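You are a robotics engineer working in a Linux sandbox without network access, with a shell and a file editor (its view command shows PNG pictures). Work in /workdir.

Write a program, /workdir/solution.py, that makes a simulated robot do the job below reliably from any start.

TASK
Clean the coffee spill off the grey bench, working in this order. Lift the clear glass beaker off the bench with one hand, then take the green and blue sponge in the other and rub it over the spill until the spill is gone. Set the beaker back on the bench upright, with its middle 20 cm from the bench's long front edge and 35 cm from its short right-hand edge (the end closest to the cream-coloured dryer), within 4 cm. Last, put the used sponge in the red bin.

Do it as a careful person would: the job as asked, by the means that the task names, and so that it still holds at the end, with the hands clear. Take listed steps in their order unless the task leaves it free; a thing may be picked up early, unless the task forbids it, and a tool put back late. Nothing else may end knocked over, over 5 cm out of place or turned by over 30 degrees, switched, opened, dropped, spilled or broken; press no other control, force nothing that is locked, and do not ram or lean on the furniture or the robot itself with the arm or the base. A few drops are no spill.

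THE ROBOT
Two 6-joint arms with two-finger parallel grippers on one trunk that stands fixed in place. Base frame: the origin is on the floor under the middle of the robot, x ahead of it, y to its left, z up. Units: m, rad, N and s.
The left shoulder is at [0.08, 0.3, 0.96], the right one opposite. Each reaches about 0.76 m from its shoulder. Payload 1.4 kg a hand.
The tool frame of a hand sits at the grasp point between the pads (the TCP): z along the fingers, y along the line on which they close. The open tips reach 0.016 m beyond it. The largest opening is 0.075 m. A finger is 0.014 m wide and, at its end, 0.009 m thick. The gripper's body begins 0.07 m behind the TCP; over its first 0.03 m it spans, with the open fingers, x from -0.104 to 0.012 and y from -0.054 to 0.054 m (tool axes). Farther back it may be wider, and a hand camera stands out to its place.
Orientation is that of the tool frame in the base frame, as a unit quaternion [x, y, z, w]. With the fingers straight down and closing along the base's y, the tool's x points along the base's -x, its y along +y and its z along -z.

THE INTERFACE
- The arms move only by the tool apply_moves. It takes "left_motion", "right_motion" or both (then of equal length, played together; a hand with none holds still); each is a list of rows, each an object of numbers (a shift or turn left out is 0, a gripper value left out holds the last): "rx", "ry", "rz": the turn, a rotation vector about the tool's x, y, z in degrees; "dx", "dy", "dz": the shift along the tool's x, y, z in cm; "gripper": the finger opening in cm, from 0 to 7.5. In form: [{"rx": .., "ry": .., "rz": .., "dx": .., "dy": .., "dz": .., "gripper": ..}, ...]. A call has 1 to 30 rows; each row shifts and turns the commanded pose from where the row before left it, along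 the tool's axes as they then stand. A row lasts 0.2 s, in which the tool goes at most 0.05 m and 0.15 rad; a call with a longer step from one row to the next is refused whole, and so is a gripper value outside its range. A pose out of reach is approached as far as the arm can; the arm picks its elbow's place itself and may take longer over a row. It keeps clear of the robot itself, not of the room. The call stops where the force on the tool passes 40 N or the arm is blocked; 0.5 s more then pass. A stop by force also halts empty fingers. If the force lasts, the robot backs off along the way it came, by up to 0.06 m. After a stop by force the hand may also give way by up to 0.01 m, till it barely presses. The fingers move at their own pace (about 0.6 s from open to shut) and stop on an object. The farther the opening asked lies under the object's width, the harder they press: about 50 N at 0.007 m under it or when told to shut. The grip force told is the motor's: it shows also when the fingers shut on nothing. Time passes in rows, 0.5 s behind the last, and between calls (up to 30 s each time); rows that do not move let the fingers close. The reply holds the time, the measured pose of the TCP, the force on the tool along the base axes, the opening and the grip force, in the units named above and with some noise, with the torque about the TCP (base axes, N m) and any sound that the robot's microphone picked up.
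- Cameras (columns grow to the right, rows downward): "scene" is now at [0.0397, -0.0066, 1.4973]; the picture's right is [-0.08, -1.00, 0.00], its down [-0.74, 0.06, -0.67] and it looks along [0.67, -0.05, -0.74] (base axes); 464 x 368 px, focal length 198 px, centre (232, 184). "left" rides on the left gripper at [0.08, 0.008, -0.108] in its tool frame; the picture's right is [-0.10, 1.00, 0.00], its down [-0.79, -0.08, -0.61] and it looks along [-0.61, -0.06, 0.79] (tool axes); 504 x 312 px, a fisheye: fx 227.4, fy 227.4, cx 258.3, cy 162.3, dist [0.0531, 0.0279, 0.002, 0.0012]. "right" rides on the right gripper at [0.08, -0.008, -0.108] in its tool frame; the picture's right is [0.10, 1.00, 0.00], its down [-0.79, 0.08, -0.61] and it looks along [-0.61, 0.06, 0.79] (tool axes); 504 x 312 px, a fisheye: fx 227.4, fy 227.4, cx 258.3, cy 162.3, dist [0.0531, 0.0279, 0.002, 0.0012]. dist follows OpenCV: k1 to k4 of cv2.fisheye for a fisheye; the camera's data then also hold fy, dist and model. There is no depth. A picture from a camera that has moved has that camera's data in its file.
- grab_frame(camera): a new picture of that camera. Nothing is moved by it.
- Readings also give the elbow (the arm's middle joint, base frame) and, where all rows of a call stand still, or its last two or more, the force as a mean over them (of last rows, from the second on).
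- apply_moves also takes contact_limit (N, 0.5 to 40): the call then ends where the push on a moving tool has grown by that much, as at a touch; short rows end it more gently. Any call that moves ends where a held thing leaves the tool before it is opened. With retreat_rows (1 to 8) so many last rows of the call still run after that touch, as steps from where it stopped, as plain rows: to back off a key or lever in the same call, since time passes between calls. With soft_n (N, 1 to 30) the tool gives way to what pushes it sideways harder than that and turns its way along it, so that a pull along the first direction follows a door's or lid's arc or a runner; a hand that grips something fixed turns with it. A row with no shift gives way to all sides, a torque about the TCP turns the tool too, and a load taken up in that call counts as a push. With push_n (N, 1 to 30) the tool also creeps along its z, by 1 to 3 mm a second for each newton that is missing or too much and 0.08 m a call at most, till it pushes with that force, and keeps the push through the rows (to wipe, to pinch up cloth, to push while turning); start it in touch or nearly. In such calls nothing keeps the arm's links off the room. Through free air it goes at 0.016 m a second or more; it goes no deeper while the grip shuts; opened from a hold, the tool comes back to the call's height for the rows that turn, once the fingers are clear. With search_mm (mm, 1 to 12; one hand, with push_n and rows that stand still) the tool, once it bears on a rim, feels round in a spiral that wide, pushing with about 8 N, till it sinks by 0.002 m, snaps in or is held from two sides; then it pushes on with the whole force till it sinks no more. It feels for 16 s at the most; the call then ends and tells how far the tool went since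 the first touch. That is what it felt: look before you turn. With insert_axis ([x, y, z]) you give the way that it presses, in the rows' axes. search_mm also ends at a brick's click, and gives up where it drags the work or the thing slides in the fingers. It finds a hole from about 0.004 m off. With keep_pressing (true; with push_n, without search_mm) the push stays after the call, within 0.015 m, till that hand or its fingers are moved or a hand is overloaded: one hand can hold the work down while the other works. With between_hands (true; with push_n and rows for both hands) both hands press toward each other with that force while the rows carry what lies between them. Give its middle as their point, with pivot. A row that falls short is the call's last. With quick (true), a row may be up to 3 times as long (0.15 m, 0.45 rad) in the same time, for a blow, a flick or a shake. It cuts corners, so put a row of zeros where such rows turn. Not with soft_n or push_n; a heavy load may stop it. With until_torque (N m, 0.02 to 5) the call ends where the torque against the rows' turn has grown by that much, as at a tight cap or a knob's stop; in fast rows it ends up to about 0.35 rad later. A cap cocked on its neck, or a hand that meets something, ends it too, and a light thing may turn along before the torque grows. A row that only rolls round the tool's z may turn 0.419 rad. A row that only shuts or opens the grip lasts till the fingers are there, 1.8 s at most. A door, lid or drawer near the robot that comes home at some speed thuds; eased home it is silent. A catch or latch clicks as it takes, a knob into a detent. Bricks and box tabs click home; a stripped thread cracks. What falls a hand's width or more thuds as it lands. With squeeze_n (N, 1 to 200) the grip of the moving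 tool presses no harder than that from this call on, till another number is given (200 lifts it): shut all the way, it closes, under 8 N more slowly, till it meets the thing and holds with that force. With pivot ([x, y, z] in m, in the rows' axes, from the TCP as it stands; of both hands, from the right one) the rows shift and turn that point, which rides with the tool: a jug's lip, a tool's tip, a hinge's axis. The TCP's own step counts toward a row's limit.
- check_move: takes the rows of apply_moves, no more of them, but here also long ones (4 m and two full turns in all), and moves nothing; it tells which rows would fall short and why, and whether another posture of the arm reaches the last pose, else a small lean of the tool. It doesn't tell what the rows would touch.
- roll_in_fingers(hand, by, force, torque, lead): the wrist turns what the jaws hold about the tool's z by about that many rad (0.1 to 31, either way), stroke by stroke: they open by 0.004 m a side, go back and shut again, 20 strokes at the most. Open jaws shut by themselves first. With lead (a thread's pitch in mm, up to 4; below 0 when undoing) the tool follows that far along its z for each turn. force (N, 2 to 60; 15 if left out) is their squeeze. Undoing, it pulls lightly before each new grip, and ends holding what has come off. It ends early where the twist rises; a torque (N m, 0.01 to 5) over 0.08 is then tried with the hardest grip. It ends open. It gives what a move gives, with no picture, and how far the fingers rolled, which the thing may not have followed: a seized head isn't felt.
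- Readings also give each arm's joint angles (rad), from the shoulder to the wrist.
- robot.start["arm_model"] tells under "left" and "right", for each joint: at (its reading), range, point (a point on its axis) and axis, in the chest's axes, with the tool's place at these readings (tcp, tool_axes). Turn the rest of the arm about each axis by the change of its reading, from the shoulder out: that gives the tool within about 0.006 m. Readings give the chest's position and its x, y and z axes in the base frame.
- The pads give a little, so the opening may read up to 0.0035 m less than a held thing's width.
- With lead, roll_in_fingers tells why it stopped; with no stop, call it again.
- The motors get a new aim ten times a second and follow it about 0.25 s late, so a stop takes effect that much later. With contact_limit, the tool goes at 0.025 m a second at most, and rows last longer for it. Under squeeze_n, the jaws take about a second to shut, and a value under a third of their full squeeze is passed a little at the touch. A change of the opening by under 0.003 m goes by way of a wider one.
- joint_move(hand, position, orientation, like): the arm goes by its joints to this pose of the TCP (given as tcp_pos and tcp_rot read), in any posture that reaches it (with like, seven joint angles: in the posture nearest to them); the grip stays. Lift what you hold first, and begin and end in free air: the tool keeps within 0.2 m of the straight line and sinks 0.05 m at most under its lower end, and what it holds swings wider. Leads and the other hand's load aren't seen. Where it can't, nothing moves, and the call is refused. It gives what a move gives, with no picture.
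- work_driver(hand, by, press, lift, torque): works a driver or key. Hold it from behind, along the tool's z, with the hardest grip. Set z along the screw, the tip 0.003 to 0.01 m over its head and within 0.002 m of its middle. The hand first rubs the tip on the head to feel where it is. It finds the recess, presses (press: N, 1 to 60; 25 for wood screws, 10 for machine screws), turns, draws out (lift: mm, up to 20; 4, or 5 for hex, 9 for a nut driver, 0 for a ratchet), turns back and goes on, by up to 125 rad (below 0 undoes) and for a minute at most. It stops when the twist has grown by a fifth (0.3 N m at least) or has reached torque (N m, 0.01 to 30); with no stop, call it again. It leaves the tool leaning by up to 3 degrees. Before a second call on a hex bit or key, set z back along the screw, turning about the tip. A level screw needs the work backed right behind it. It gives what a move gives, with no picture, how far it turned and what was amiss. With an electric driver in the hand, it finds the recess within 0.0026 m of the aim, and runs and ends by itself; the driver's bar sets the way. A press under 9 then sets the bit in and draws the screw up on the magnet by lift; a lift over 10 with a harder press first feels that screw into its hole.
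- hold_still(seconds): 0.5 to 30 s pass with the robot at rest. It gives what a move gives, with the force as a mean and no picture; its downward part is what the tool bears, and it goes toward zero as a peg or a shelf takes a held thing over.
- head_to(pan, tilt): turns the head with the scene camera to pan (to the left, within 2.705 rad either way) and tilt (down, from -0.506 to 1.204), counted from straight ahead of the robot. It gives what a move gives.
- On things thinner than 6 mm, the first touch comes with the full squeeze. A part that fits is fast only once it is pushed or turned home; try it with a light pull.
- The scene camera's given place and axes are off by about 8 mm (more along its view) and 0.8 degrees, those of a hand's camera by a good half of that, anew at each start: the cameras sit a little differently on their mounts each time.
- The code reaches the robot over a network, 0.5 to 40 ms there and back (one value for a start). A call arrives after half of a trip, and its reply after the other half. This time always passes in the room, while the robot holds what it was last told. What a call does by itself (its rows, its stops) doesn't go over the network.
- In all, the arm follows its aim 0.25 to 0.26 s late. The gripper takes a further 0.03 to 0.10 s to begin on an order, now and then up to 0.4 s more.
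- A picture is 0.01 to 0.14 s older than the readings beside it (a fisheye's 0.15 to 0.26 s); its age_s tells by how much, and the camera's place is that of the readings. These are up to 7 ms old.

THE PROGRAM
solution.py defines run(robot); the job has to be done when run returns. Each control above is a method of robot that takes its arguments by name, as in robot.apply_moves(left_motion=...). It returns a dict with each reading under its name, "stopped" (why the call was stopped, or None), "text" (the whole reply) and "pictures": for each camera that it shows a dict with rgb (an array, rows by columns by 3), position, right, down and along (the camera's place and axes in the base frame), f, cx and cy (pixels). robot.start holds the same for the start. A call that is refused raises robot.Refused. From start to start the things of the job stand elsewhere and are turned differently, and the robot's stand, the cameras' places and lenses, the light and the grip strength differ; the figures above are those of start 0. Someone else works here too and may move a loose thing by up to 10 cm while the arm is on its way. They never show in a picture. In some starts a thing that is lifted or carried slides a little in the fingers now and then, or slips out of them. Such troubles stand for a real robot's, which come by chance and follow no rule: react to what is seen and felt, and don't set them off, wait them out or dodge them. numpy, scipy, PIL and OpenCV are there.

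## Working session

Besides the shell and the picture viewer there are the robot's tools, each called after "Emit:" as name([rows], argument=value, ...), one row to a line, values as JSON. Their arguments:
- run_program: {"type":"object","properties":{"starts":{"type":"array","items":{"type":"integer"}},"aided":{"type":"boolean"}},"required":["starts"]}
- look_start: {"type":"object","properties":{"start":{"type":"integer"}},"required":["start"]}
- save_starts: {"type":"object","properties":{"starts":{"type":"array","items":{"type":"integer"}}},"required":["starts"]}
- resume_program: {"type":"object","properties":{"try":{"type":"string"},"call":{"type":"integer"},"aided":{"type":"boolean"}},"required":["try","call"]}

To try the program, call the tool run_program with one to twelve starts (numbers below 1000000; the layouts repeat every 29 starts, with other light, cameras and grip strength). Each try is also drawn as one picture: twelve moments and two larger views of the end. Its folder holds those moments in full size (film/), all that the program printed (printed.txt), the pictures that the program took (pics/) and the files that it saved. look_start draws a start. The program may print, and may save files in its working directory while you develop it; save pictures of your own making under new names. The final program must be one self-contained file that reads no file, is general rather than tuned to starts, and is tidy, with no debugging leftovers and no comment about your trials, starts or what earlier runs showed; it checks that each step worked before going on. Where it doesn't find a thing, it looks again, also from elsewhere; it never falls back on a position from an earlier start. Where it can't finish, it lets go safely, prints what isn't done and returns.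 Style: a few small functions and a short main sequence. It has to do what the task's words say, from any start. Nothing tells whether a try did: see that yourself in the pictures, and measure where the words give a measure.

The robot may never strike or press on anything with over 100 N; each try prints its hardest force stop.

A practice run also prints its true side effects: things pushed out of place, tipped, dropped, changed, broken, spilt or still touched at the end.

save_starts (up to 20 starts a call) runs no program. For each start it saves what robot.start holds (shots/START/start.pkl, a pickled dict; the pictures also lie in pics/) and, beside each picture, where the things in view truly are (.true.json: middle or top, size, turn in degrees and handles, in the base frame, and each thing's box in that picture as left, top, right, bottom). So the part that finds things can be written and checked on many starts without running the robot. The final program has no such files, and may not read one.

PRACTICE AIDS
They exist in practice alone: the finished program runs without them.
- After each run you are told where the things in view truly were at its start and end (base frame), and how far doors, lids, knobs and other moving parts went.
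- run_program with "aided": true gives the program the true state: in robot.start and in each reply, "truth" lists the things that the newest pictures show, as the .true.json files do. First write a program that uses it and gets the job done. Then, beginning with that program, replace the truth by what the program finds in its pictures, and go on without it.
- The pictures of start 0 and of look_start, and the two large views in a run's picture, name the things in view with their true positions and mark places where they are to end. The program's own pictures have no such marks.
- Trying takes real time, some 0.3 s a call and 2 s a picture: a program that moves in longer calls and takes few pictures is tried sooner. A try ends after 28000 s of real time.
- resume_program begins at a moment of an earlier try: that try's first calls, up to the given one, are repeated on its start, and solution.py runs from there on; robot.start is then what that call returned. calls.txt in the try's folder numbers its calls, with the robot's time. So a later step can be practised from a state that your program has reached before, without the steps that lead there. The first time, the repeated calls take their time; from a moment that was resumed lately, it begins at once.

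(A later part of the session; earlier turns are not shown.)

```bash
def find_beaker(view, centre=(0.48, -0.08), half=(0.36, 0.52)):
    """The place of the upright beaker, from the dark rings of its foot and its rim."""
    pixel = view.pixel_size(level(centre, BENCH + BEAKER[2]))
    close = pixel < 0.002
    step, gap = (0.001, 0.0045) if close else (0.002, 0.0075)
    feet, foot = ring_scores(view, centre, half, step, BENCH + 0.002, FOOT_RADIUS, gap + 0.001)
    foot_near = ndimage.maximum_filter(foot, 21) if close else foot
    best, place = 0.9, None
    for rise in np.arange(-0.012, 0.013, 0.002) if close else [0]:
        _, rim = ring_scores(view, centre, half, step, BENCH + BEAKER[2] + rise, RIM_RADIUS, gap)
        score = foot_near + (rim if close else ndimage.maximum_filter(rim, 3))
        if score.max() > best:
            best, place = score.max(), np.array([*feet.reshape(-1, 3)[score.argmax(), :2], BENCH + rise, 0])
    return place


def find_edge(view, inside, outward, span):
    """Distance from a point of the bench to the first long straight edge in the outward direction."""
    steps = np.arange(0.04, 0.7, 0.002)
    shares = []
    for azimuth in outward + np.arange(-3, 3.1, 1.0):
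        points = inside + steps[:, None, None] * heading(azimuth) + np.arange(*span, 0.002)[:, None] * heading(azimuth + 90)
        flat = np.stack([view.sample(channel, points) for channel in (view.light, view.red, view.blue)])
        across, along = (np.linalg.norm(ndimage.gaussian_filter(flat, (0, 1, 3), order), axis=0) for order in ((0, 1, 0), (0, 0, 1)))
        edge = np.nan_to_num(across - 3 * along)
        crest = (edge >= ndimage.maximum_filter1d(edge, 3, axis=0)) & (edge > 0.008)
        shares.append(ndimage.maximum_filter1d(crest.astype(float), 3, axis=0).mean(1))
    share = np.max(shares, axis=0)
    peaks = np.flatnonzero((share > 0.65) & (share >= ndimage.maximum_filter1d(share, 5)))
    return steps[peaks[0]] if len(peaks) else None


def find_mark(view, inside):
    """Where the beaker belongs, measured from the bench's front and right-hand edges."""
    front, right = find_edge(view, inside, 180, (-0.3, 0.2)), find_edge(view, inside, -90, (-0.15, 0.25))
    if front and right:
        return inside + [FROM_FRONT - front, FROM_RIGHT - right, 0]


def find_layout(view):
    spill = find_spill(view)
    mark = None if spill is None else find_mark(view, middle(spill))
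    if mark is not None:
        return spill, mark


def finger_scores(view, tcp, axes, width, offsets):
    """How well the open fingers match the picture if the camera sits off its given place by each offset."""
    line = np.concatenate([np.linspace(a, b, 7)[1:] for a, b in zip(FINGER, FINGER[1:])]).reshape(-1, 6, 3) + [0, width / 2, 0]
    score = 0
    for side in (1, -1):
        points = tcp + (line * [1, side, 1]) @ axes.T
        normal = np.diff(view.pixels(points), axis=1).reshape(-1, 2)[:, ::-1] * [side, -side]
        normal *= 1.5 / np.linalg.norm(normal, axis=1, keepdims=True)
        pixels = view.pixels(points[:, :-1].reshape(-1, 3) - (offsets @ axes.T)[:, None])
        contrast = read_pixels(view.light, pixels + normal) - read_pixels(view.light, pixels - normal)
        score = score + np.tanh(contrast / 0.4).mean(1)
    return score


# ---------------------------------------------------------------- moving

class Reach:
    """Closed-form kinematics of one arm, to tell which poses it can take."""

    def __init__(self, model, chest):
        used = [0, 1, 3, 4, 5, 6]
        point = np.array(model["point"])[used] + chest
        tcp, tool = np.array(model["tcp"]) + chest, np.array(model["tool_axes"]).T
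        wrist = point[5] + tool[:, 2] * ((point[4] - point[5]) @ tool[:, 2])
        self.foot = level(point[0], point[1, 2])
        self.shoulder = np.linalg.norm(point[1] - self.foot)
        self.links = np.linalg.norm(np.diff([*point[1:4], wrist], axis=0), axis=1)
        self.wrist = (wrist - tcp) @ tool
        self.limits = np.array(model["range"])[used]
        self.limits[1:4] += (self.joints(tcp, tool)[0] - np.array(model["at"])[used])[1:4, None]
        self.limits[4] -= np.pi / 2

    def joints(self, points, axes):
        wrist = points + axes @ self.wrist - self.foot
        yaw = np.arctan2(wrist[..., 1], wrist[..., 0])
        side = np.einsum("...i,...ij->...j", heading(np.degrees(yaw) + 90), axes)
        dip = np.arctan2(-axes[..., 2, 2], (axes[..., 2] * heading(np.degrees(yaw))).sum(-1))
        upper, fore, hand = self.links
        x = np.hypot(wrist[..., 0], wrist[..., 1]) - self.shoulder - hand * np.cos(dip)
        z = wrist[..., 2] + hand * np.sin(dip)
        elbow = np.arccos(np.clip((x * x + z * z - upper ** 2 - fore ** 2) / (2 * upper * fore), -1, 1))
        shoulder = -np.arctan2(z, x) - np.arctan2(fore * np.sin(elbow), upper + fore * np.cos(elbow))
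        angles = [yaw, shoulder, elbow, dip - shoulder - elbow,
                  np.arcsin(np.clip(side[..., 2], -1, 1)), np.arctan2(side[..., 0], side[..., 1])]
        return np.stack(angles, -1), upper + fore - np.hypot(x, z)

    def slack(self, points, axes):
        """Roughly how far the poses lie inside the arm's reach and its joints' ranges."""
        angles, stretch = self.joints(points, axes)
        room = np.minimum(angles - self.limits[:, 0], self.limits[:, 1] - angles)
        return np.minimum(stretch, 0.15 * room[..., [1, 3, 4, 5]].min(-1))

    def azimuth(self, point):
        return np.degrees(np.arctan2(point[1] - self.foot[1], point[0] - self.foot[0]))


class Arm:
    """One arm with its gripper and camera. It keeps track of the commanded pose, which rows are relative to."""

    def __init__(self, robot, readings, side):
        self.robot, self.readings, self.side = robot, readings, side
        self.reach = Reach(robot.start["arm_model"][side], np.array(robot.start["chest position"]))
        self.aim, self.aim_axes = self.tcp, self.axes
        self.hold = None
        self.lean = np.zeros(3)
        shifts = np.stack(combinations(np.arange(-12, 13), np.arange(-12, 13), np.arange(-20, 21, 2)), -1) / 1000
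        self.mounts = shifts @ View(robot.start["pictures"][side]).axes @ self.axes
        self.mount_scores = np.zeros(len(shifts))

    @property
    def tcp(self):
        return np.array(self.readings[self.side + "_tcp_pos"])

    @property
    def axes(self):
        return Rotation.from_quat(self.readings[self.side + "_tcp_rot"]).as_matrix()

    @property
    def width(self):
        return self.readings[self.side + "_gripper_width"]

    def grips(self):
        return self.width > 0.003 and self.readings[self.side + "_grasp_force"] > 2

    def play(self, rows, **options):
        for first in range(0, len(rows), 30):
            reply = self.robot.apply_moves(**{self.side + "_motion": rows[first:first + 30]}, **options)
            self.readings.update(reply)
            if reply["stopped"]:
                self.aim, self.aim_axes = self.tcp, self.axes
                raise Trouble(reply["stopped"])
        if self.hold and not self.grips():
            raise Trouble(f"the {self.side} hand has lost what it held")

    def go(self, *points, axes=None, step=0.03):
        """Move through the points in straight lines, turning to the axes on the way to the first."""
        rows = []
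        for point in points:
            swing = Rotation.from_matrix(np.eye(3) if axes is None else self.aim_axes.T @ axes).as_rotvec()
            count = int(np.ceil(max(np.linalg.norm(point - self.aim) / step, np.linalg.norm(swing) / min(4 * step, 0.13), 1)))
            for _ in range(count):
                shift = 100 * (point - self.aim) @ self.aim_axes / count
                rows.append(dict(zip(("dx", "dy", "dz", "rx", "ry", "rz"), [*shift, *np.degrees(swing / count)])))
                self.aim_axes = self.aim_axes @ Rotation.from_rotvec(swing / count).as_matrix()
            self.aim = np.array(point)
        self.play(rows)

    def settle(self, point, within=0.002, step=0.012):
        """Shift the command until the soft arm has truly got to the point."""
        for _ in range(4):
            if np.linalg.norm(point - self.tcp) < within:
                break
            self.go(self.aim + point - self.tcp, step=step)

    def rise(self, height):
        if self.tcp[2] < height - 0.015:
            self.go(level(self.aim, height), step=0.02)

    def set_jaws(self, width, **options):
        self.play([{"gripper": 100 * width}, {}, {}], **options)

    def release(self, width=0.075):
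        self.hold = None
        self.set_jaws(width)

    def look(self):
        """A hand camera view, corrected by where the open fingers appear and by the known lean."""
        view = View(self.robot.grab_frame(camera=self.side)["pictures"][self.side])
        if self.width > 0.07:
            self.mount_scores += finger_scores(view, self.tcp, self.axes, self.width, self.mounts)
        if self.mount_scores.any():
            view.position += self.axes @ self.mounts[self.mount_scores.argmax()]
        if self.hold:
            upright = Rotation.from_rotvec(-self.axes @ self.lean)
            view.position, view.axes = self.tcp + upright.apply(view.position - self.tcp), upright.apply(view.axes)
        return view

    def choose(self, cost, axes, stops, obstacles=(), room=0.02):
        """Index of the cheapest pose, among those that are reachable and clear at all of the stops."""
        slack = np.min([self.reach.slack(points, axes) for points in stops], axis=0)
        clear = np.min([clearance(points, axes, obstacles) for points in stops], axis=0)
        swing = Rotation.from_matrix(self.aim_axes.T @ axes).magnitude()
        best = np.argmin(cost + 0.2 * swing + 500 * np.maximum(0.006 - slack, 0) + 200 * np.maximum(room - clear, 0))
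        if slack[best] < -0.01 or clear[best] < -0.005:
            raise Trouble(f"no free pose within reach of the {self.side} arm")
        return best

    def carry(self, point, tilt, offset, obstacles=()):
        """Bring what lies at the offset from the TCP over the point, at an easy azimuth."""
        swing = np.arange(-90, 91, 10.0)
        axes = orient(self.reach.azimuth(point) + swing, tilt)
        points = point - axes @ offset
        best = self.choose((swing / 45) ** 2, axes, [points], obstacles)
        self.go(points[best], axes=axes[best], step=0.02)
        return points[best]


# ---------------------------------------------------------------- planning

def lookout(centre, axes, distance):
    """TCP position from which the hand camera sees a thing whole, above the fingertips."""
    return centre - axes @ np.array([0.032, 0, distance])


def plan_pinch(arm, beaker, mark, obstacles):
    """Pinch of the beaker's rim, tilted just enough that the mark can be reached too."""
    swing, side, tilt = combinations(np.arange(-90, 91, 10.0), [-1, 1], np.arange(25, 46, 2.5))
    axes = orient(arm.reach.azimuth(beaker) + swing, tilt)
    points = beaker[:3] + UP * (BEAKER[2] - 0.015) + RIM_RADIUS * side[:, None] * axes[..., 1]
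    views = lookout(beaker[:3] + UP * BEAKER[2] / 2, axes, 0.1)
    at_mark = arm.reach.slack(level(mark, BENCH + BEAKER[2] - 0.015) + LIFT, orient(arm.reach.azimuth(mark), tilt))
    cost = tilt / 10 + (swing / 60) ** 2 - 0.1 * side + 500 * np.maximum(0.015 - at_mark, 0)
    best = arm.choose(cost, axes, [points, points + LIFT, views], obstacles, 0.03)
    return views[best], points[best], axes[best], tilt[best]


def plan_sponge_grip(arm, sponge, spill, obstacles):
    """Grip across the sponge; the farther the spill, the more tilted and the nearer to the sponge's end."""
    flip, tilt = combinations([0, 180], np.arange(30, 45.1, 1.5))
    behind = np.interp(tilt, [30, 45], [0.015, 0.038])[:, None]
    axes = orient(sponge[3] + flip, tilt)
    points = sponge[:3] + 0.027 * UP - behind * heading(sponge[3] + flip)
    views = lookout(sponge[:3] + UP * SPONGE[2] / 2, axes, 0.06)
    azimuth = arm.reach.azimuth(middle(spill))
    far_side = spill[(spill @ heading(azimuth)).argmax()] + 0.027 * UP
    at_spill = arm.reach.slack(far_side - (behind + 0.025) * heading(azimuth), orient(azimuth, tilt))
    cost = tilt / 10 + 200 * np.maximum(0.004 - at_spill, 0)
    best = arm.choose(cost, axes, [points, views + 0.03 * UP], obstacles, 0.008)
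    return views[best], points[best], axes[best], tilt[best]


def plan_strokes(arm, stains, axes, offset, height):
    """Sideways strokes over the stains, first over their near side and then over their far side."""
    across = axes[:, 1]
    ahead = np.cross(across, UP)
    along, sideways = stains @ ahead, stains @ across
    lanes = np.sort([along.min() + 0.025, along.max() - 0.02]) if np.ptp(along) > 0.045 else [along.mean()] * 2
    ends = middle(sideways) + np.array([-1, 1]) * max(np.ptp(sideways) / 2 + 0.005, 0.035)
    path = [(lanes[0], ends.mean())] + [(lane, end) for lane in lanes for end in [*ends, *ends]] + [(lanes[1], ends.mean())]
    points = np.array([level(a * ahead + b * across - axes @ offset, height) for a, b in path])
    for _ in range(30):
        points -= 0.002 * ahead * (arm.reach.slack(points, axes) < 0.001)[:, None]
    return points


def plan_drop(arm, bin_place, hold, obstacles):
    """Pose that leaves the held sponge the most room in the bin's mouth, as low and as level as may be."""
    swing, tilt, roll = combinations(np.arange(-90, 91, 7.5), np.arange(25, 86, 5.0), np.arange(-75, 76, 7.5))
    axes = orient(arm.reach.azimuth(bin_place) + swing, tilt, roll)
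    sponge_axes = turn(bin_place[3]).T @ axes @ orient(0, hold["tilt"]).T
    extent = np.abs(sponge_axes) @ (SPONGE / 2 - 0.006) + 0.006
    margin = BIN[:2] / 2 - 0.003 - extent[:, :2]
    fitting = np.flatnonzero(margin.min(1) > 0.004)
    k, long_share, short_share, height = combinations(fitting, [0, 1], [0, 1], np.arange(0.055, 0.11, 0.005))
    nearer = np.sign((arm.reach.foot - bin_place[:3]) @ turn(bin_place[3]))[:2]
    shift = np.maximum(margin[k] - 0.011, 0) * np.c_[long_share, short_share] * nearer
    points = bin_place[:3] + np.c_[shift, height] @ turn(bin_place[3]).T - axes[k] @ hold["offset"]
    cost = (-200 * np.minimum(margin[k] - np.abs(shift), 0.017).sum(1) + 30 * height
            + 2.4 * axes[k, 2, 1] ** 2 + 2 * sponge_axes[k, 2, 0] ** 2)
    near = np.flatnonzero(arm.reach.slack(points, axes[k]) > -0.01)
    if not len(near):
        raise Trouble("the bin is out of reach")
    best = near[arm.choose(cost[near], axes[k[near]], [points[near], points[near] + 0.03 * UP], [(bin_place, BIN), *obstacles], 0.006)]
    return points[best], axes[k[best]]


# ---------------------------------------------------------------- the job

class Job:
    def __init__(self, robot):
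        self.robot = robot
        readings = dict(robot.start)
        self.left, self.right = Arm(robot, readings, "left"), Arm(robot, readings, "right")
        self.spill = self.mark = self.wet = None
        self.shift = np.zeros(4)
        self.things = {}
        self.undone = ["the spill is not wiped up", "the beaker is not on its mark", "the sponge is not in the bin"]

    def scene(self):
        return View(self.robot.grab_frame(camera="scene")["pictures"]["scene"])

    def search(self, name, find):
        """Look with the scene camera; failing that, look again with the head turned and the free arms moved."""
        for pan, raised in ((0, 0), (-0.3, 0.08), (0.3, 0.16)):
            if pan:
                for arm in (self.left, self.right):
                    if not arm.hold:
                        self.park(arm, raised)
                self.robot.head_to(pan=pan, tilt=0.9)
            view = self.scene()
            if pan:
                self.robot.head_to(pan=0, tilt=0.9)
            found = find(view)
            if found is not None:
                self.note_obstacles(view)
                return found
        raise Trouble(f"{name} was not found")

    def note_obstacles(self, view):
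        for name, place, size in (("bin", find_bin(view)[0], BIN), ("bottle", find_bottle(view), BOTTLE)):
            if place is not None:
                self.things[name] = place + self.shift, size

    def obstacles(self, *but):
        return [thing for name, thing in self.things.items() if name not in but]

    def park(self, arm, raised=0):
        """Take an empty hand out to its side, clear of the work and of the scene camera's view."""
        point = np.array([0.2, np.sign(arm.reach.foot[1]) * 0.58, 0.98 + raised])
        arm.rise(0.95)
        arm.go(point, axes=orient(arm.reach.azimuth(point), 15), step=0.04)

    def survey(self):
        self.robot.head_to(pan=0, tilt=0.9)
        self.park(self.left)
        self.park(self.right)
        self.spill, self.mark = self.search("the spill or the bench's corner", find_layout)

    def close_in(self, arm, place, plan, find):
        """Look at a thing from close by until it is where the hand expects it; gives its place and the grip."""
        for _ in range(4):
            view, _, axes, _ = plan(place)
            arm.go(view + 0.03 * UP * (arm is self.left), view, axes=axes)
            expected, place = place, find(arm.look(), place)
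            if place is None:
                raise Trouble(f"the {arm.side} hand's camera does not show the thing")
            if apart(place, expected) < 0.02:
                return place, *plan(place)[1:]
        raise Trouble("the thing does not stay in its place")

    def lift_beaker(self):
        arm = self.right
        if arm.hold:
            return
        seen = self.search("the beaker", find_beaker)
        beaker, point, axes, tilt = self.close_in(
            arm, seen + self.shift, lambda place: plan_pinch(arm, place, self.mark + self.shift[:3], self.obstacles("beaker")),
            lambda view, place: find_beaker(view, place, (0.12, 0.12)))
        arm.go(point + 0.045 * UP, axes=axes)
        arm.set_jaws(0.04)
        arm.settle(point + 0.045 * UP, 0.004)
        arm.settle(point, 0.003)
        arm.set_jaws(0, squeeze_n=25)
        if not (arm.grips() and arm.width < 0.02):
            raise Trouble("the fingers missed the beaker's rim")
        arm.hold = {"tilt": tilt, "offset": (beaker[:3] - point) @ axes, "height": arm.tcp[2]}
        self.things.pop("beaker", None)
        arm.go(point + LIFT, step=0.012)
        arm.settle(point + LIFT, 0.006)

    def carry_beaker(self, point):
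        arm = self.right
        base = level(point + self.shift[:3], arm.hold["height"] - BEAKER[2] + 0.015)
        return arm.carry(base + LIFT, arm.hold["tilt"], arm.hold["offset"], self.obstacles())

    def take_sponge(self):
        arm = self.left
        if arm.hold:
            return

        def find(view, _):
            place, lean = find_sponge(view, arm.tcp)
            if place is not None:
                arm.lean = lean @ arm.axes
            return place

        seen = self.search("the sponge", lambda view: find_sponge(view)[0])
        sponge, point, axes, tilt = self.close_in(
            arm, seen + self.shift, lambda place: plan_sponge_grip(arm, place, self.spill + self.shift[:3], self.obstacles()), find)
        arm.go(point + 0.03 * UP, axes=axes)
        arm.settle(point + 0.03 * UP)
        arm.settle(point)
        arm.set_jaws(0.045)
        if not arm.grips():
            raise Trouble("the fingers missed the sponge")
        arm.hold = {"tilt": tilt, "offset": (sponge[:3] + UP * SPONGE[2] / 2 - arm.tcp) @ arm.axes, "height": arm.tcp[2]}
        arm.go(level(point, 0.91), step=0.015)

    def view_spill(self):
        centre = middle(self.spill) + self.shift[:3]
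        azimuth = self.left.reach.azimuth(centre)
        self.left.go(level(centre - 0.05 * heading(azimuth), 0.905), axes=orient(azimuth, 45), step=0.025)
        return self.left.look()

    def rub(self, stains, press):
        arm = self.left
        axes = orient(arm.reach.azimuth(middle(stains)), arm.hold["tilt"])
        path = plan_strokes(arm, stains, axes, arm.hold["offset"], arm.hold["height"])
        arm.go(path[0] + 0.04 * UP, path[0] + 0.012 * UP, axes=axes, step=0.02)
        lag = np.clip(arm.tcp[2] - arm.aim[2], 0, 0.012)
        for part in np.array_split(path - (lag + press) * UP, 3):
            arm.go(*part, step=0.015)
            if not self.right.grips():
                raise Trouble("the beaker has slipped out")
        arm.go(arm.aim + 0.07 * UP, step=0.02)

    def wipe(self):
        self.lift_beaker()
        self.carry_beaker(self.mark + [-0.07, -0.21, 0])
        self.take_sponge()
        view = self.view_spill()
        if self.wet is None:
            centre = middle(self.spill)
            self.wet = find_stains(view, centre, 0.09, 0.4)
            if len(self.wet) < 300:
                self.wet = None
                raise Trouble("the hand camera does not show the spill")
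            self.shift[:2] = (middle(self.wet) - centre)[:2]
        stains = self.wet
        for attempt in range(6):
            self.rub(stains, 0.012 + 0.002 * attempt)
            stains = find_stains(self.view_spill(), middle(self.wet), 0.075, 0.08)
            if len(stains) < 3:
                if attempt:
                    return
                stains = self.wet
        raise Trouble("some coffee is left")

    def rest_sponge(self):
        arm = self.left
        if arm.hold:
            arm.carry(np.array([self.mark[0] - 0.06, 0.46, 0.895]), arm.hold["tilt"], arm.hold["offset"], self.obstacles())
        else:
            self.park(arm)

    def set_beaker(self):
        arm = self.right
        self.rest_sponge()
        self.lift_beaker()
        point = self.carry_beaker(self.mark) - LIFT
        arm.go(point + 0.02 * UP, step=0.015)
        arm.settle(point + 0.02 * UP, 0.004)
        arm.go(arm.aim - 0.028 * UP, step=0.005)
        arm.release(0.04)
        arm.go(arm.aim + 0.08 * UP, step=0.015)
        arm.release()
        self.park(arm)
        beaker = self.search("the beaker", find_beaker)
        self.things["beaker"] = beaker + self.shift, BEAKER
        if apart(beaker, self.mark) > 0.022:
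            raise Trouble("the beaker stands off its mark")

    def bin_sponge(self):
        arm = self.left
        self.take_sponge()
        self.rest_sponge()
        bin_place = self.search("the red bin", lambda view: find_bin(view)[0]) + self.shift
        point, axes = plan_drop(arm, bin_place, arm.hold, self.obstacles("bin"))
        arm.go(point + 0.04 * UP, axes=axes, step=0.025)
        arm.settle(point + 0.03 * UP, 0.003)
        arm.look()
        arm.settle(point)
        arm.release()
        arm.go(arm.aim + 0.05 * UP, step=0.02)
        self.park(arm)
        self.search("the red bin", lambda view: find_bin(view)[0])

    def back_off(self):
        """After a trouble: lift what is still held, and take empty hands away."""
        for arm in (self.left, self.right):
            if arm.hold and arm.grips():
                arm.go(level(arm.aim, arm.hold["height"] + (0.08 if arm is self.left else LIFT[2])), step=0.015)
            else:
                arm.release(0.075 if arm is self.left else 0.04)
                arm.rise(0.95)
                arm.release()
                self.park(arm)


def persist(job, step, tries=4):
    for attempt in range(tries):
        try:
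            if attempt:
                job.back_off()
            step()
            return True
        except Trouble as trouble:
            print(f"{step.__name__}: {trouble}")
    return False


def run(robot):
    job = Job(robot)
    for step in (job.survey, job.wipe, job.set_beaker, job.bin_sponge):
        if not persist(job, step):
            return
E
cat > dev/tail.py <<'E'


# ======== practice-only logging ========
import pickle as _pk, traceback as _tb, sys as _sys
np.set_printoptions(precision=4, suppress=True, linewidth=200)
class _Proxy:
    def __init__(s, r):
        s.r = r; s.start = r.start; s.Refused = r.Refused; s.log = [dict(r.start, call='start')]; s.last = r.start; s.seen = {}
    def __getattr__(s, n):
        def f(**k):
            o = getattr(s.r, n)(**k)
            st = [x.name for x in _tb.extract_stack()[:-1] if x.name not in ('play', '<lambda>')][-3:]
            s.last = {**s.last, 'pictures': {}, 'stopped': None, **o}
            s.log.append(dict(s.last, call=n, where=st, args=k)); l = s.last
            if n == 'apply_moves':
                h = 'left' if 'left_motion' in k else 'right'
                a = getattr(_J[0], h)
                print('%3d t%5.1f %s %s n%d tcp %s err %s w %.4f g %.1f F %s %s' % (len(s.log) - 1, l['time'], '>'.join(st), h[0], len(k[h + '_motion']), np.array(l[h + '_tcp_pos']), ((l[h + '_tcp_pos'] - a.aim) * 1000).round(), l[h + '_gripper_width'], l[h + '_grasp_force'], l[h + '_wrist_force'], o['stopped'] or ''), *[x for x in o['text'].split('\n') if any(w in x.lower() for w in ('sound', 'short', 'reach', 'heard'))])
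            else:
                print('%3d %s %s %s' % (len(s.log) - 1, '>'.join(st), n, k))
            if n == 'grab_frame':
                for t in o.get('truth', []):
                    if t['name'] in ('sponge', 'lab beaker', 'reject bin'):
                        v = (t['centre'], t.get('yaw'), t.get('tilt'))
                        if s.seen.get(t['name']) != v: print('        TRUE', t['name'], *v)
                        s.seen[t['name']] = v
            return o
        return f
def _wrap(n):
    g = globals()[n]
    def f(*a, **k):
        o = g(*a, **k)
        if n in ('find_stains',): print('      ', n, len(o), middle(o)[:2] if len(o) else '', np.ptp(o, axis=0)[:2] if len(o) else '')
        elif n == 'find_layout': print('      ', n, o and (middle(o[0]), np.ptp(o[0], axis=0), o[1]))
        elif n.startswith('plan_') and n != 'plan_strokes':
            R = [x for x in o if np.shape(x) == (3, 3)][0]; e = Rotation.from_matrix(R).as_euler('ZYZ', degrees=True)
            print('      ', n, o[0 if n == 'plan_drop' else 1], 'az %.0f tilt %.1f roll %.0f' % (e[0], 180 - e[1], e[2]))
        else: print('      ', n, o)
        return o
    globals()[n] = f
for _n in [n for n in list(globals()) if n.startswith(('find_', 'plan_')) and n not in ('find_spill', 'find_edge', 'find_mark', 'plan_strokes')]: _wrap(_n)
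_J = []; _init = Job.__init__
def _i(s, r): _J[:] = [s]; _init(s, r)
Job.__init__ = _i
_run = run
def run(robot):
    p = _Proxy(robot)
    try: _run(p)
    finally:
        j = _J[0]; print('shift', j.shift, 'mounts', [a.mounts[a.mount_scores.argmax()] for a in (j.left, j.right)], 'lean', np.degrees(j.left.lean))
        _pk.dump(p.log, open('log.pkl', 'wb'))
E
cat > dev/mk.sh <<'E'
cd /workdir; cat dev/core.py dev/tail.py > solution.py
E
cat > dev/t13.py <<'E'
import sys,os,time;sys.path.insert(0,'dev')
from cam import load
from core import *
from base import sp_pose
np.set_printoptions(precision=3,suppress=True,linewidth=200)
def eul(R):
    e=Rotation.from_matrix(R).as_euler('ZYZ',degrees=True);return e[0],180-e[1],e[2]
for s in list(range(15))+[44]+list(range(16,29)):
    d,th=load(s)
    class Rb: start=d
    t0=time.time();j=Job(Rb);v=View(d['pictures']['scene']);spill=find_spill(v);mark=middle(spill)-[0,.06,0]
    b=np.array([*th['lab beaker']['centre'][:2],.8,0]);c,az=sp_pose(th['sponge']);sp=np.array([*c[:2],.8,az]);bn=np.array([*th['reject bin']['centre'][:2],.8,th['reject bin']['yaw']+90])
    bo=np.array([*(mark[:2]+[.17,-.27]),.8,0]);fb=find_bottle(v)
    ob=[(bn,BIN),(bo,BOTTLE)]
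    for a in(j.left,j.right):
        p=np.array([.2,np.sign(a.reach.foot[1])*.58,.98]);a.aim_axes=orient(a.reach.azimuth(p),15)
    o=f'{s:2d} '
    vw,p,R,t=plan_pinch(j.right,b,mark,ob);o+='pinch r %.2f sw %4.0f t %.1f side %2d sl %3.0f cl %3.0f'%(apart(b,j.right.reach.foot),eul(R)[0]-j.right.reach.azimuth(b),t,np.sign((p-b[:3])@R[:,1]),1000*j.right.reach.slack(p+LIFT,R),1000*clearance(p[None],R[None],ob)[0])
    vw,p,R,t=plan_sponge_grip(j.left,sp,spill,ob);o+=' | sponge r %.2f sw %4.0f t %.1f sl %3.0f cl %3.0f'%(apart(sp,j.left.reach.foot),eul(R)[0]-j.left.reach.azimuth(sp),t,1000*j.left.reach.slack(vw+.03*UP,R),1000*clearance(p[None],R[None],ob)[0])
    hold=dict(tilt=t,offset=(sp[:3]+UP*.016-p)@R);j.left.aim_axes=orient(20,t);t1=time.time()
    p,R=plan_drop(j.left,bn,hold,[(np.r_[mark,0],BEAKER)]);e=eul(R);cen=p+R@hold['offset'];SA=turn(bn[3]).T@R@orient(0,t).T;loc=(cen-bn[:3])@turn(bn[3])
    m=BIN[:2]/2-.003-(abs(SA)@(SPONGE/2-.006)+.006)[:2]-abs(loc[:2])
    o+=' | drop r %.2f sw %4.0f t %2.0f roll %3.0f z %.3f m %s sl %3.0f %.1fs'%(apart(bn,j.left.reach.foot),e[0]-j.left.reach.azimuth(bn),e[1],e[2],cen[2],(m*1000).round(),1000*j.left.reach.slack(p+.03*UP,R),time.time()-t1)
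    print(o,'bottle',None if fb is None else ((fb-bo)[:2]*1000).round())
E
python3 dev/t13.py
```

```text
 0 pinch r 0.36 sw  -10 t 30.0 side  1 sl 138 cl  63 | sponge r 0.39 sw   41 t 34.5 sl 141 cl  12 | drop r 0.65 sw    0 t 40 roll   0 z 0.865 m [20. 15.] sl   7 2.5s bottle [20. 20.]
 1 pinch r 0.22 sw  -10 t 25.0 side  1 sl 109 cl  63 | sponge r 0.26 sw   96 t 30.0 sl  26 cl  11 | drop r 0.46 sw   68 t 25 roll   0 z 0.860 m [20. 16.] sl  61 3.5s bottle [14. 15.]
 2 pinch r 0.35 sw  -10 t 25.0 side  1 sl 122 cl  63 | sponge r 0.37 sw  -11 t 30.0 sl 155 cl  11 | drop r 0.58 sw   60 t 45 roll -22 z 0.875 m [19. 15.] sl  15 3.3s bottle [13. 23.]
 3 pinch r 0.42 sw  -10 t 37.5 side  1 sl 156 cl  64 | sponge r 0.40 sw  -44 t 30.0 sl 124 cl  11 | drop r 0.59 sw    7 t 30 roll   7 z 0.865 m [22. 16.] sl  10 3.2s bottle [18. 27.]
 4 pinch r 0.49 sw  -10 t 25.0 side  1 sl  44 cl  63 | sponge r 0.42 sw  -69 t 45.0 sl  85 cl  13 | drop r 0.68 sw   -0 t 45 roll   0 z 0.860 m [21. 15.] sl   8 2.4s bottle None
 5 pinch r 0.36 sw  -10 t 25.0 side  1 sl 121 cl  63 | sponge r 0.48 sw  -21 t 33.0 sl 104 cl  11 | drop r 0.65 sw  -45 t 55 roll  30 z 0.885 m [18. 14.] sl  16 2.3s bottle [13. 17.]
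 6 pinch r 0.30 sw  -10 t 25.0 side  1 sl 122 cl  63 | sponge r 0.35 sw   50 t 30.0 sl 119 cl  11 | drop r 0.62 sw    0 t 40 roll   0 z 0.865 m [21. 17.] sl  25 2.5s bottle None
 7 pinch r 0.38 sw  -10 t 25.0 side  1 sl 118 cl  63 | sponge r 0.38 sw   97 t 34.5 sl  21 cl  12 | drop r 0.66 sw  -38 t 50 roll  38 z 0.885 m [19. 14.] sl   8 2.0s bottle [9. 8.]
 8 pinch r 0.38 sw  -10 t 25.0 side  1 sl 119 cl  63 | sponge r 0.39 sw    8 t 30.0 sl 154 cl  11 | drop r 0.64 sw  -30 t 40 roll  60 z 0.885 m [20. 15.] sl  14 3.0s bottle [23. 25.]
 9 pinch r 0.55 sw    0 t 27.5 side  1 sl   7 cl  63 | sponge r 0.37 sw   64 t 30.0 sl  96 cl  11 | drop r 0.62 sw  -45 t 45 roll  30 z 0.880 m [19. 14.] sl  10 2.7s bottle [15. 23.]
10 pinch r 0.36 sw  -10 t 32.5 side  1 sl 147 cl  63 | sponge r 0.51 sw   47 t 33.0 sl  48 cl  11 | drop r 0.69 sw    8 t 55 roll  -0 z 0.865 m [20. 15.] sl  24 1.6s bottle [19. 26.]
11 pinch r 0.35 sw  -10 t 25.0 side  1 sl 122 cl  63 | sponge r 0.49 sw    2 t 31.5 sl 100 cl  11 | drop r 0.73 sw   38 t 70 roll -53 z 0.895 m [16. 18.] sl  12 1.5s bottle [27. 26.]
12 pinch r 0.35 sw  -10 t 30.0 side  1 sl 138 cl  63 | sponge r 0.48 sw  -53 t 36.0 sl  81 cl  12 | drop r 0.71 sw  -38 t 65 roll  30 z 0.890 m [17. 15.] sl  10 1.7s bottle [28. 16.]
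13 pinch r 0.41 sw  -10 t 25.0 side  1 sl 114 cl  63 | sponge r 0.35 sw   18 t 30.0 sl 153 cl  11 | drop r 0.63 sw   53 t 60 roll   0 z 0.865 m [22. 17.] sl   8 2.6s bottle [14. 15.]
14 pinch r 0.40 sw  -10 t 25.0 side  1 sl 117 cl  63 | sponge r 0.42 sw    6 t 30.0 sl 146 cl  11 | drop r 0.58 sw   52 t 35 roll -30 z 0.875 m [22. 15.] sl  12 3.2s bottle [11. 24.]
44 pinch r 0.32 sw  -10 t 25.0 side  1 sl 122 cl  63 | sponge r 0.34 sw   33 t 30.0 sl 141 cl  11 | drop r 0.57 sw  -45 t 35 roll  -0 z 0.865 m [20. 15.] sl  20 3.9s bottle [18. 26.]
16 pinch r 0.37 sw  -10 t 27.5 side  1 sl 128 cl  63 | sponge r 0.43 sw   28 t 45.0 sl 166 cl  13 | drop r 0.59 sw    8 t 35 roll   0 z 0.855 m [20. 16.] sl  52 4.0s bottle [23. 16.]
17 pinch r 0.49 sw  -10 t 40.0 side  1 sl 110 cl  64 | sponge r 0.38 sw  -46 t 30.0 sl 123 cl  11 | drop r 0.74 sw   30 t 65 roll -60 z 0.895 m [18. 18.] sl   6 1.5s bottle [36. 24.]
18 pinch r 0.50 sw  -10 t 32.5 side  1 sl  71 cl  63 | sponge r 0.45 sw  -51 t 36.0 sl 107 cl  12 | drop r 0.66 sw   15 t 45 roll  -0 z 0.865 m [21. 16.] sl   9 2.2s bottle [26. 21.]
19 pinch r 0.58 sw  -40 t 35.0 side -1 sl  17 cl  32 | sponge r 0.37 sw   11 t 34.5 sl 172 cl  12 | drop r 0.62 sw  -45 t 40 roll  45 z 0.880 m [21. 15.] sl   9 2.9s bottle [46. 13.]
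20 pinch r 0.42 sw  -10 t 32.5 side  1 sl 140 cl  63 | sponge r 0.39 sw   51 t 34.5 sl 123 cl  12 | drop r 0.62 sw  -45 t 40 roll  45 z 0.880 m [21. 14.] sl   6 2.4s bottle [22. 20.]
21 pinch r 0.31 sw  -10 t 25.0 side  1 sl 122 cl  63 | sponge r 0.30 sw  -47 t 30.0 sl 123 cl  11 | drop r 0.60 sw  -60 t 55 roll  15 z 0.875 m [19. 15.] sl  10 2.8s bottle None
22 pinch r 0.35 sw  -10 t 25.0 side  1 sl 122 cl  63 | sponge r 0.50 sw  -58 t 31.5 sl  44 cl  11 | drop r 0.63 sw   45 t 50 roll -30 z 0.880 m [19. 15.] sl  18 2.4s bottle [ 3. 21.]
23 pinch r 0.43 sw    0 t 25.0 side  1 sl 107 cl  34 | sponge r 0.33 sw  -68 t 30.0 sl  92 cl  11 | drop r 0.50 sw  -52 t 25 roll  -0 z 0.860 m [21. 16.] sl  40 3.2s bottle [12. 15.]
24 pinch r 0.35 sw  -10 t 40.0 side  1 sl 173 cl  64 | sponge r 0.35 sw   41 t 30.0 sl 132 cl  11 | drop r 0.56 sw  -30 t 25 roll  -0 z 0.860 m [20. 15.] sl  12 3.5s bottle [45. 24.]
25 pinch r 0.37 sw  -10 t 42.5 side  1 sl 184 cl  65 | sponge r 0.37 sw  -56 t 30.0 sl 108 cl  11 | drop r 0.54 sw   -8 t 25 roll   0 z 0.860 m [20. 15.] sl  40 3.6s bottle [20. 33.]
26 pinch r 0.34 sw  -10 t 27.5 side  1 sl 130 cl  63 | sponge r 0.43 sw    9 t 30.0 sl 139 cl  11 | drop r 0.69 sw  -37 t 65 roll   0 z 0.870 m [23. 17.] sl  15 2.2s bottle [21. 26.]
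27 pinch r 0.35 sw  -10 t 25.0 side  1 sl 122 cl  63 | sponge r 0.38 sw   86 t 30.0 sl  54 cl  11 | drop r 0.53 sw  -22 t 25 roll   0 z 0.860 m [21. 16.] sl  38 4.2s bottle [44. 13.]
28 pinch r 0.33 sw  -10 t 25.0 side  1 sl 122 cl  63 | sponge r 0.43 sw   38 t 30.0 sl 120 cl  11 | drop r 0.45 sw  -15 t 25 roll   0 z 0.860 m [20. 15.] sl 121 4.3s bottle [12. 24.]
```

```bash
cd /workdir; sh dev/mk.sh
```

```text
(no output)
```

Emit:
run_program(starts=[0], aided=true)

```text
start 0: the program ran to its end; ended at 118 s after 66 calls; force stops 0; side effects: none; picture: runs/008_start0/film.png
truly, at the start (base frame, m): lab beaker middle [0.424, -0.315, 0.847], turned 49.0 degrees; sponge middle [0.446, 0.238, 0.816]; reject bin middle [0.702, 0.21, 0.825], turned -101.0 degrees; pass bin middle [0.74, 0.515, 0.825], turned -90.0 degrees; antistatic brush middle [0.586, -0.2, 0.817], turned -20.0 degrees
truly, at the end (base frame, m): lab beaker middle [0.597, -0.092, 0.847], turned 114.0 degrees; sponge middle [0.715, 0.211, 0.82]; reject bin middle [0.702, 0.21, 0.825], turned -101.0 degrees
truly, parts that move: alcohol spray bottle trigger turns from 0 (shut) to 20 (open) degrees: -0 at the start, -0 to -0 on the way, -0 at the end; dryer drawer slides from 0 (shut) to 160 (open) mm: 0 at the start, 0 to 0 on the way, 0 at the end; dryer heat switch turns from 0 (shut) to 90 (open) degrees: 0 at the start, 0 to 0 on the way, 0 at the end; dryer start button slides from 0 (shut) to 4 (open) mm: -0 at the start, -0 to -0 on the way, -0 at the end; dryer power switch turns from 0 (shut) to 90 (open) degrees: 0 at the start, 0 to 0 on the way, 0 at the end; press ram slides from 0 (shut) to 31 (open) mm: -0 at the start, -0 to -0 on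 the way, -0 at the end; press lever turns from 0 (shut) to 65 (open) degrees: -0 at the start, -0 to -0 on the way, -0 at the end
k>go r n16 tcp [ 0.2014 -0.5775  0.9772] err [ 1.  2. -3.] w 0.0749 g 0.2 F [-2.3, 5.5, -2.8] 
 54 set_beaker>search>scene grab_frame {'camera': 'scene'}
        TRUE lab beaker [0.597, -0.092, 0.847] 114.0 0
        TRUE sponge [0.518, 0.465, 0.862] None None
       find_beaker [ 0.596 -0.086  0.8    0.   ]
       find_bin (array([  0.7064,   0.2199,   0.8   , -10.2883]), array([-0.,  0.,  0.]))
       find_bottle [ 0.7652 -0.3483  0.8     0.    ]
 55 t100.6 rest_sponge>carry>go l n1 tcp [0.4958 0.4549 0.8719] err [ -3.   3. -34.] w 0.0458 g 5.1 F [-3.3, -1.1, -0.2] 
 56 bin_sponge>search>scene grab_frame {'camera': 'scene'}
       find_bin (array([  0.7066,   0.2196,   0.8   , -10.5459]), array([-0.,  0.,  0.]))
       find_bin (array([  0.7066,   0.2196,   0.8   , -10.5459]), array([-0.,  0.,  0.]))
       find_bottle [ 0.7653 -0.3483  0.8     0.    ]
       plan_drop [0.6877 0.2099 0.8723] az -8 tilt 45.0 roll -0
 57 t107.2 persist>bin_sponge>go l n13 tcp [0.6851 0.2153 0.8808] err [ -3.   5. -32.] w 0.0458 g 4.3 F [-14.7, 1.2, -1.6] 
 58 t108.1 bin_sponge>settle>go l n2 tcp [0.6888 0.2081 0.9023] err [ -1.   4. -32.] w 0.0458 g 6.0 F [-9.5, 1.7, -1.5] 
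 59 persist>bin_sponge>look grab_frame {'camera': 'left'}
        TRUE sponge [0.712, 0.205, 0.898] None None
 60 t109.3 bin_sponge>settle>go l n3 tcp [0.6877 0.2092 0.8794] err [ -1.   3. -24.] w 0.0458 g 4.6 F [2.4, -0.5, 1.6] 
 61 t110.1 bin_sponge>settle>go l n1 tcp [0.6879 0.2097 0.8707] err [ -1.   3. -26.] w 0.0458 g 4.8 F [-6.9, 0.9, 1.0] 
 62 t112.2 bin_sponge>release>set_jaws l n3 tcp [0.6857 0.2103 0.8681] err [ -3.   3. -29.] w 0.0749 g 0.1 F [-0.4, -0.3, -0.3] 
 63 t113.4 persist>bin_sponge>go l n3 tcp [0.6859 0.2094 0.9   ] err [ -3.   2. -47.] w 0.0749 g 0.0 F [0.4, 0.3, -2.2] 
 64 t114.1 park>rise>go l n1 tcp [0.6868 0.2093 0.905 ] err [ -2.   2. -45.] w 0.0749 g 0.1 F [1.9, -1.0, -1.2] 
 65 t117.9 bin_sponge>park>go l n16 tcp [0.1984 0.581  0.9438] err [ -2.   1. -36.] w 0.0749 g 0.1 F [-0.9, -4.1, -1.2] 
 66 bin_sponge>search>scene grab_frame {'camera': 'scene'}
        TRUE sponge [0.715, 0.211, 0.82] None None
       find_bin (array([  0.7062,   0.22  ,   0.8   , -10.391 ]), array([-0.,  0.,  0.]))
       find_bin (array([  0.7062,   0.22  ,   0.8   , -10.391 ]), array([-0.,  0.,  0.]))
       find_bottle [ 0.7652 -0.3482  0.8     0.    ]
shift [ 0.004 -0.012  0.     0.   ] mounts [array([ 0.0048,  0.0015, -0.0063]), array([ 0.008 , -0.0008, -0.0039])] lean [-1.608   4.1117  1.0459]
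```

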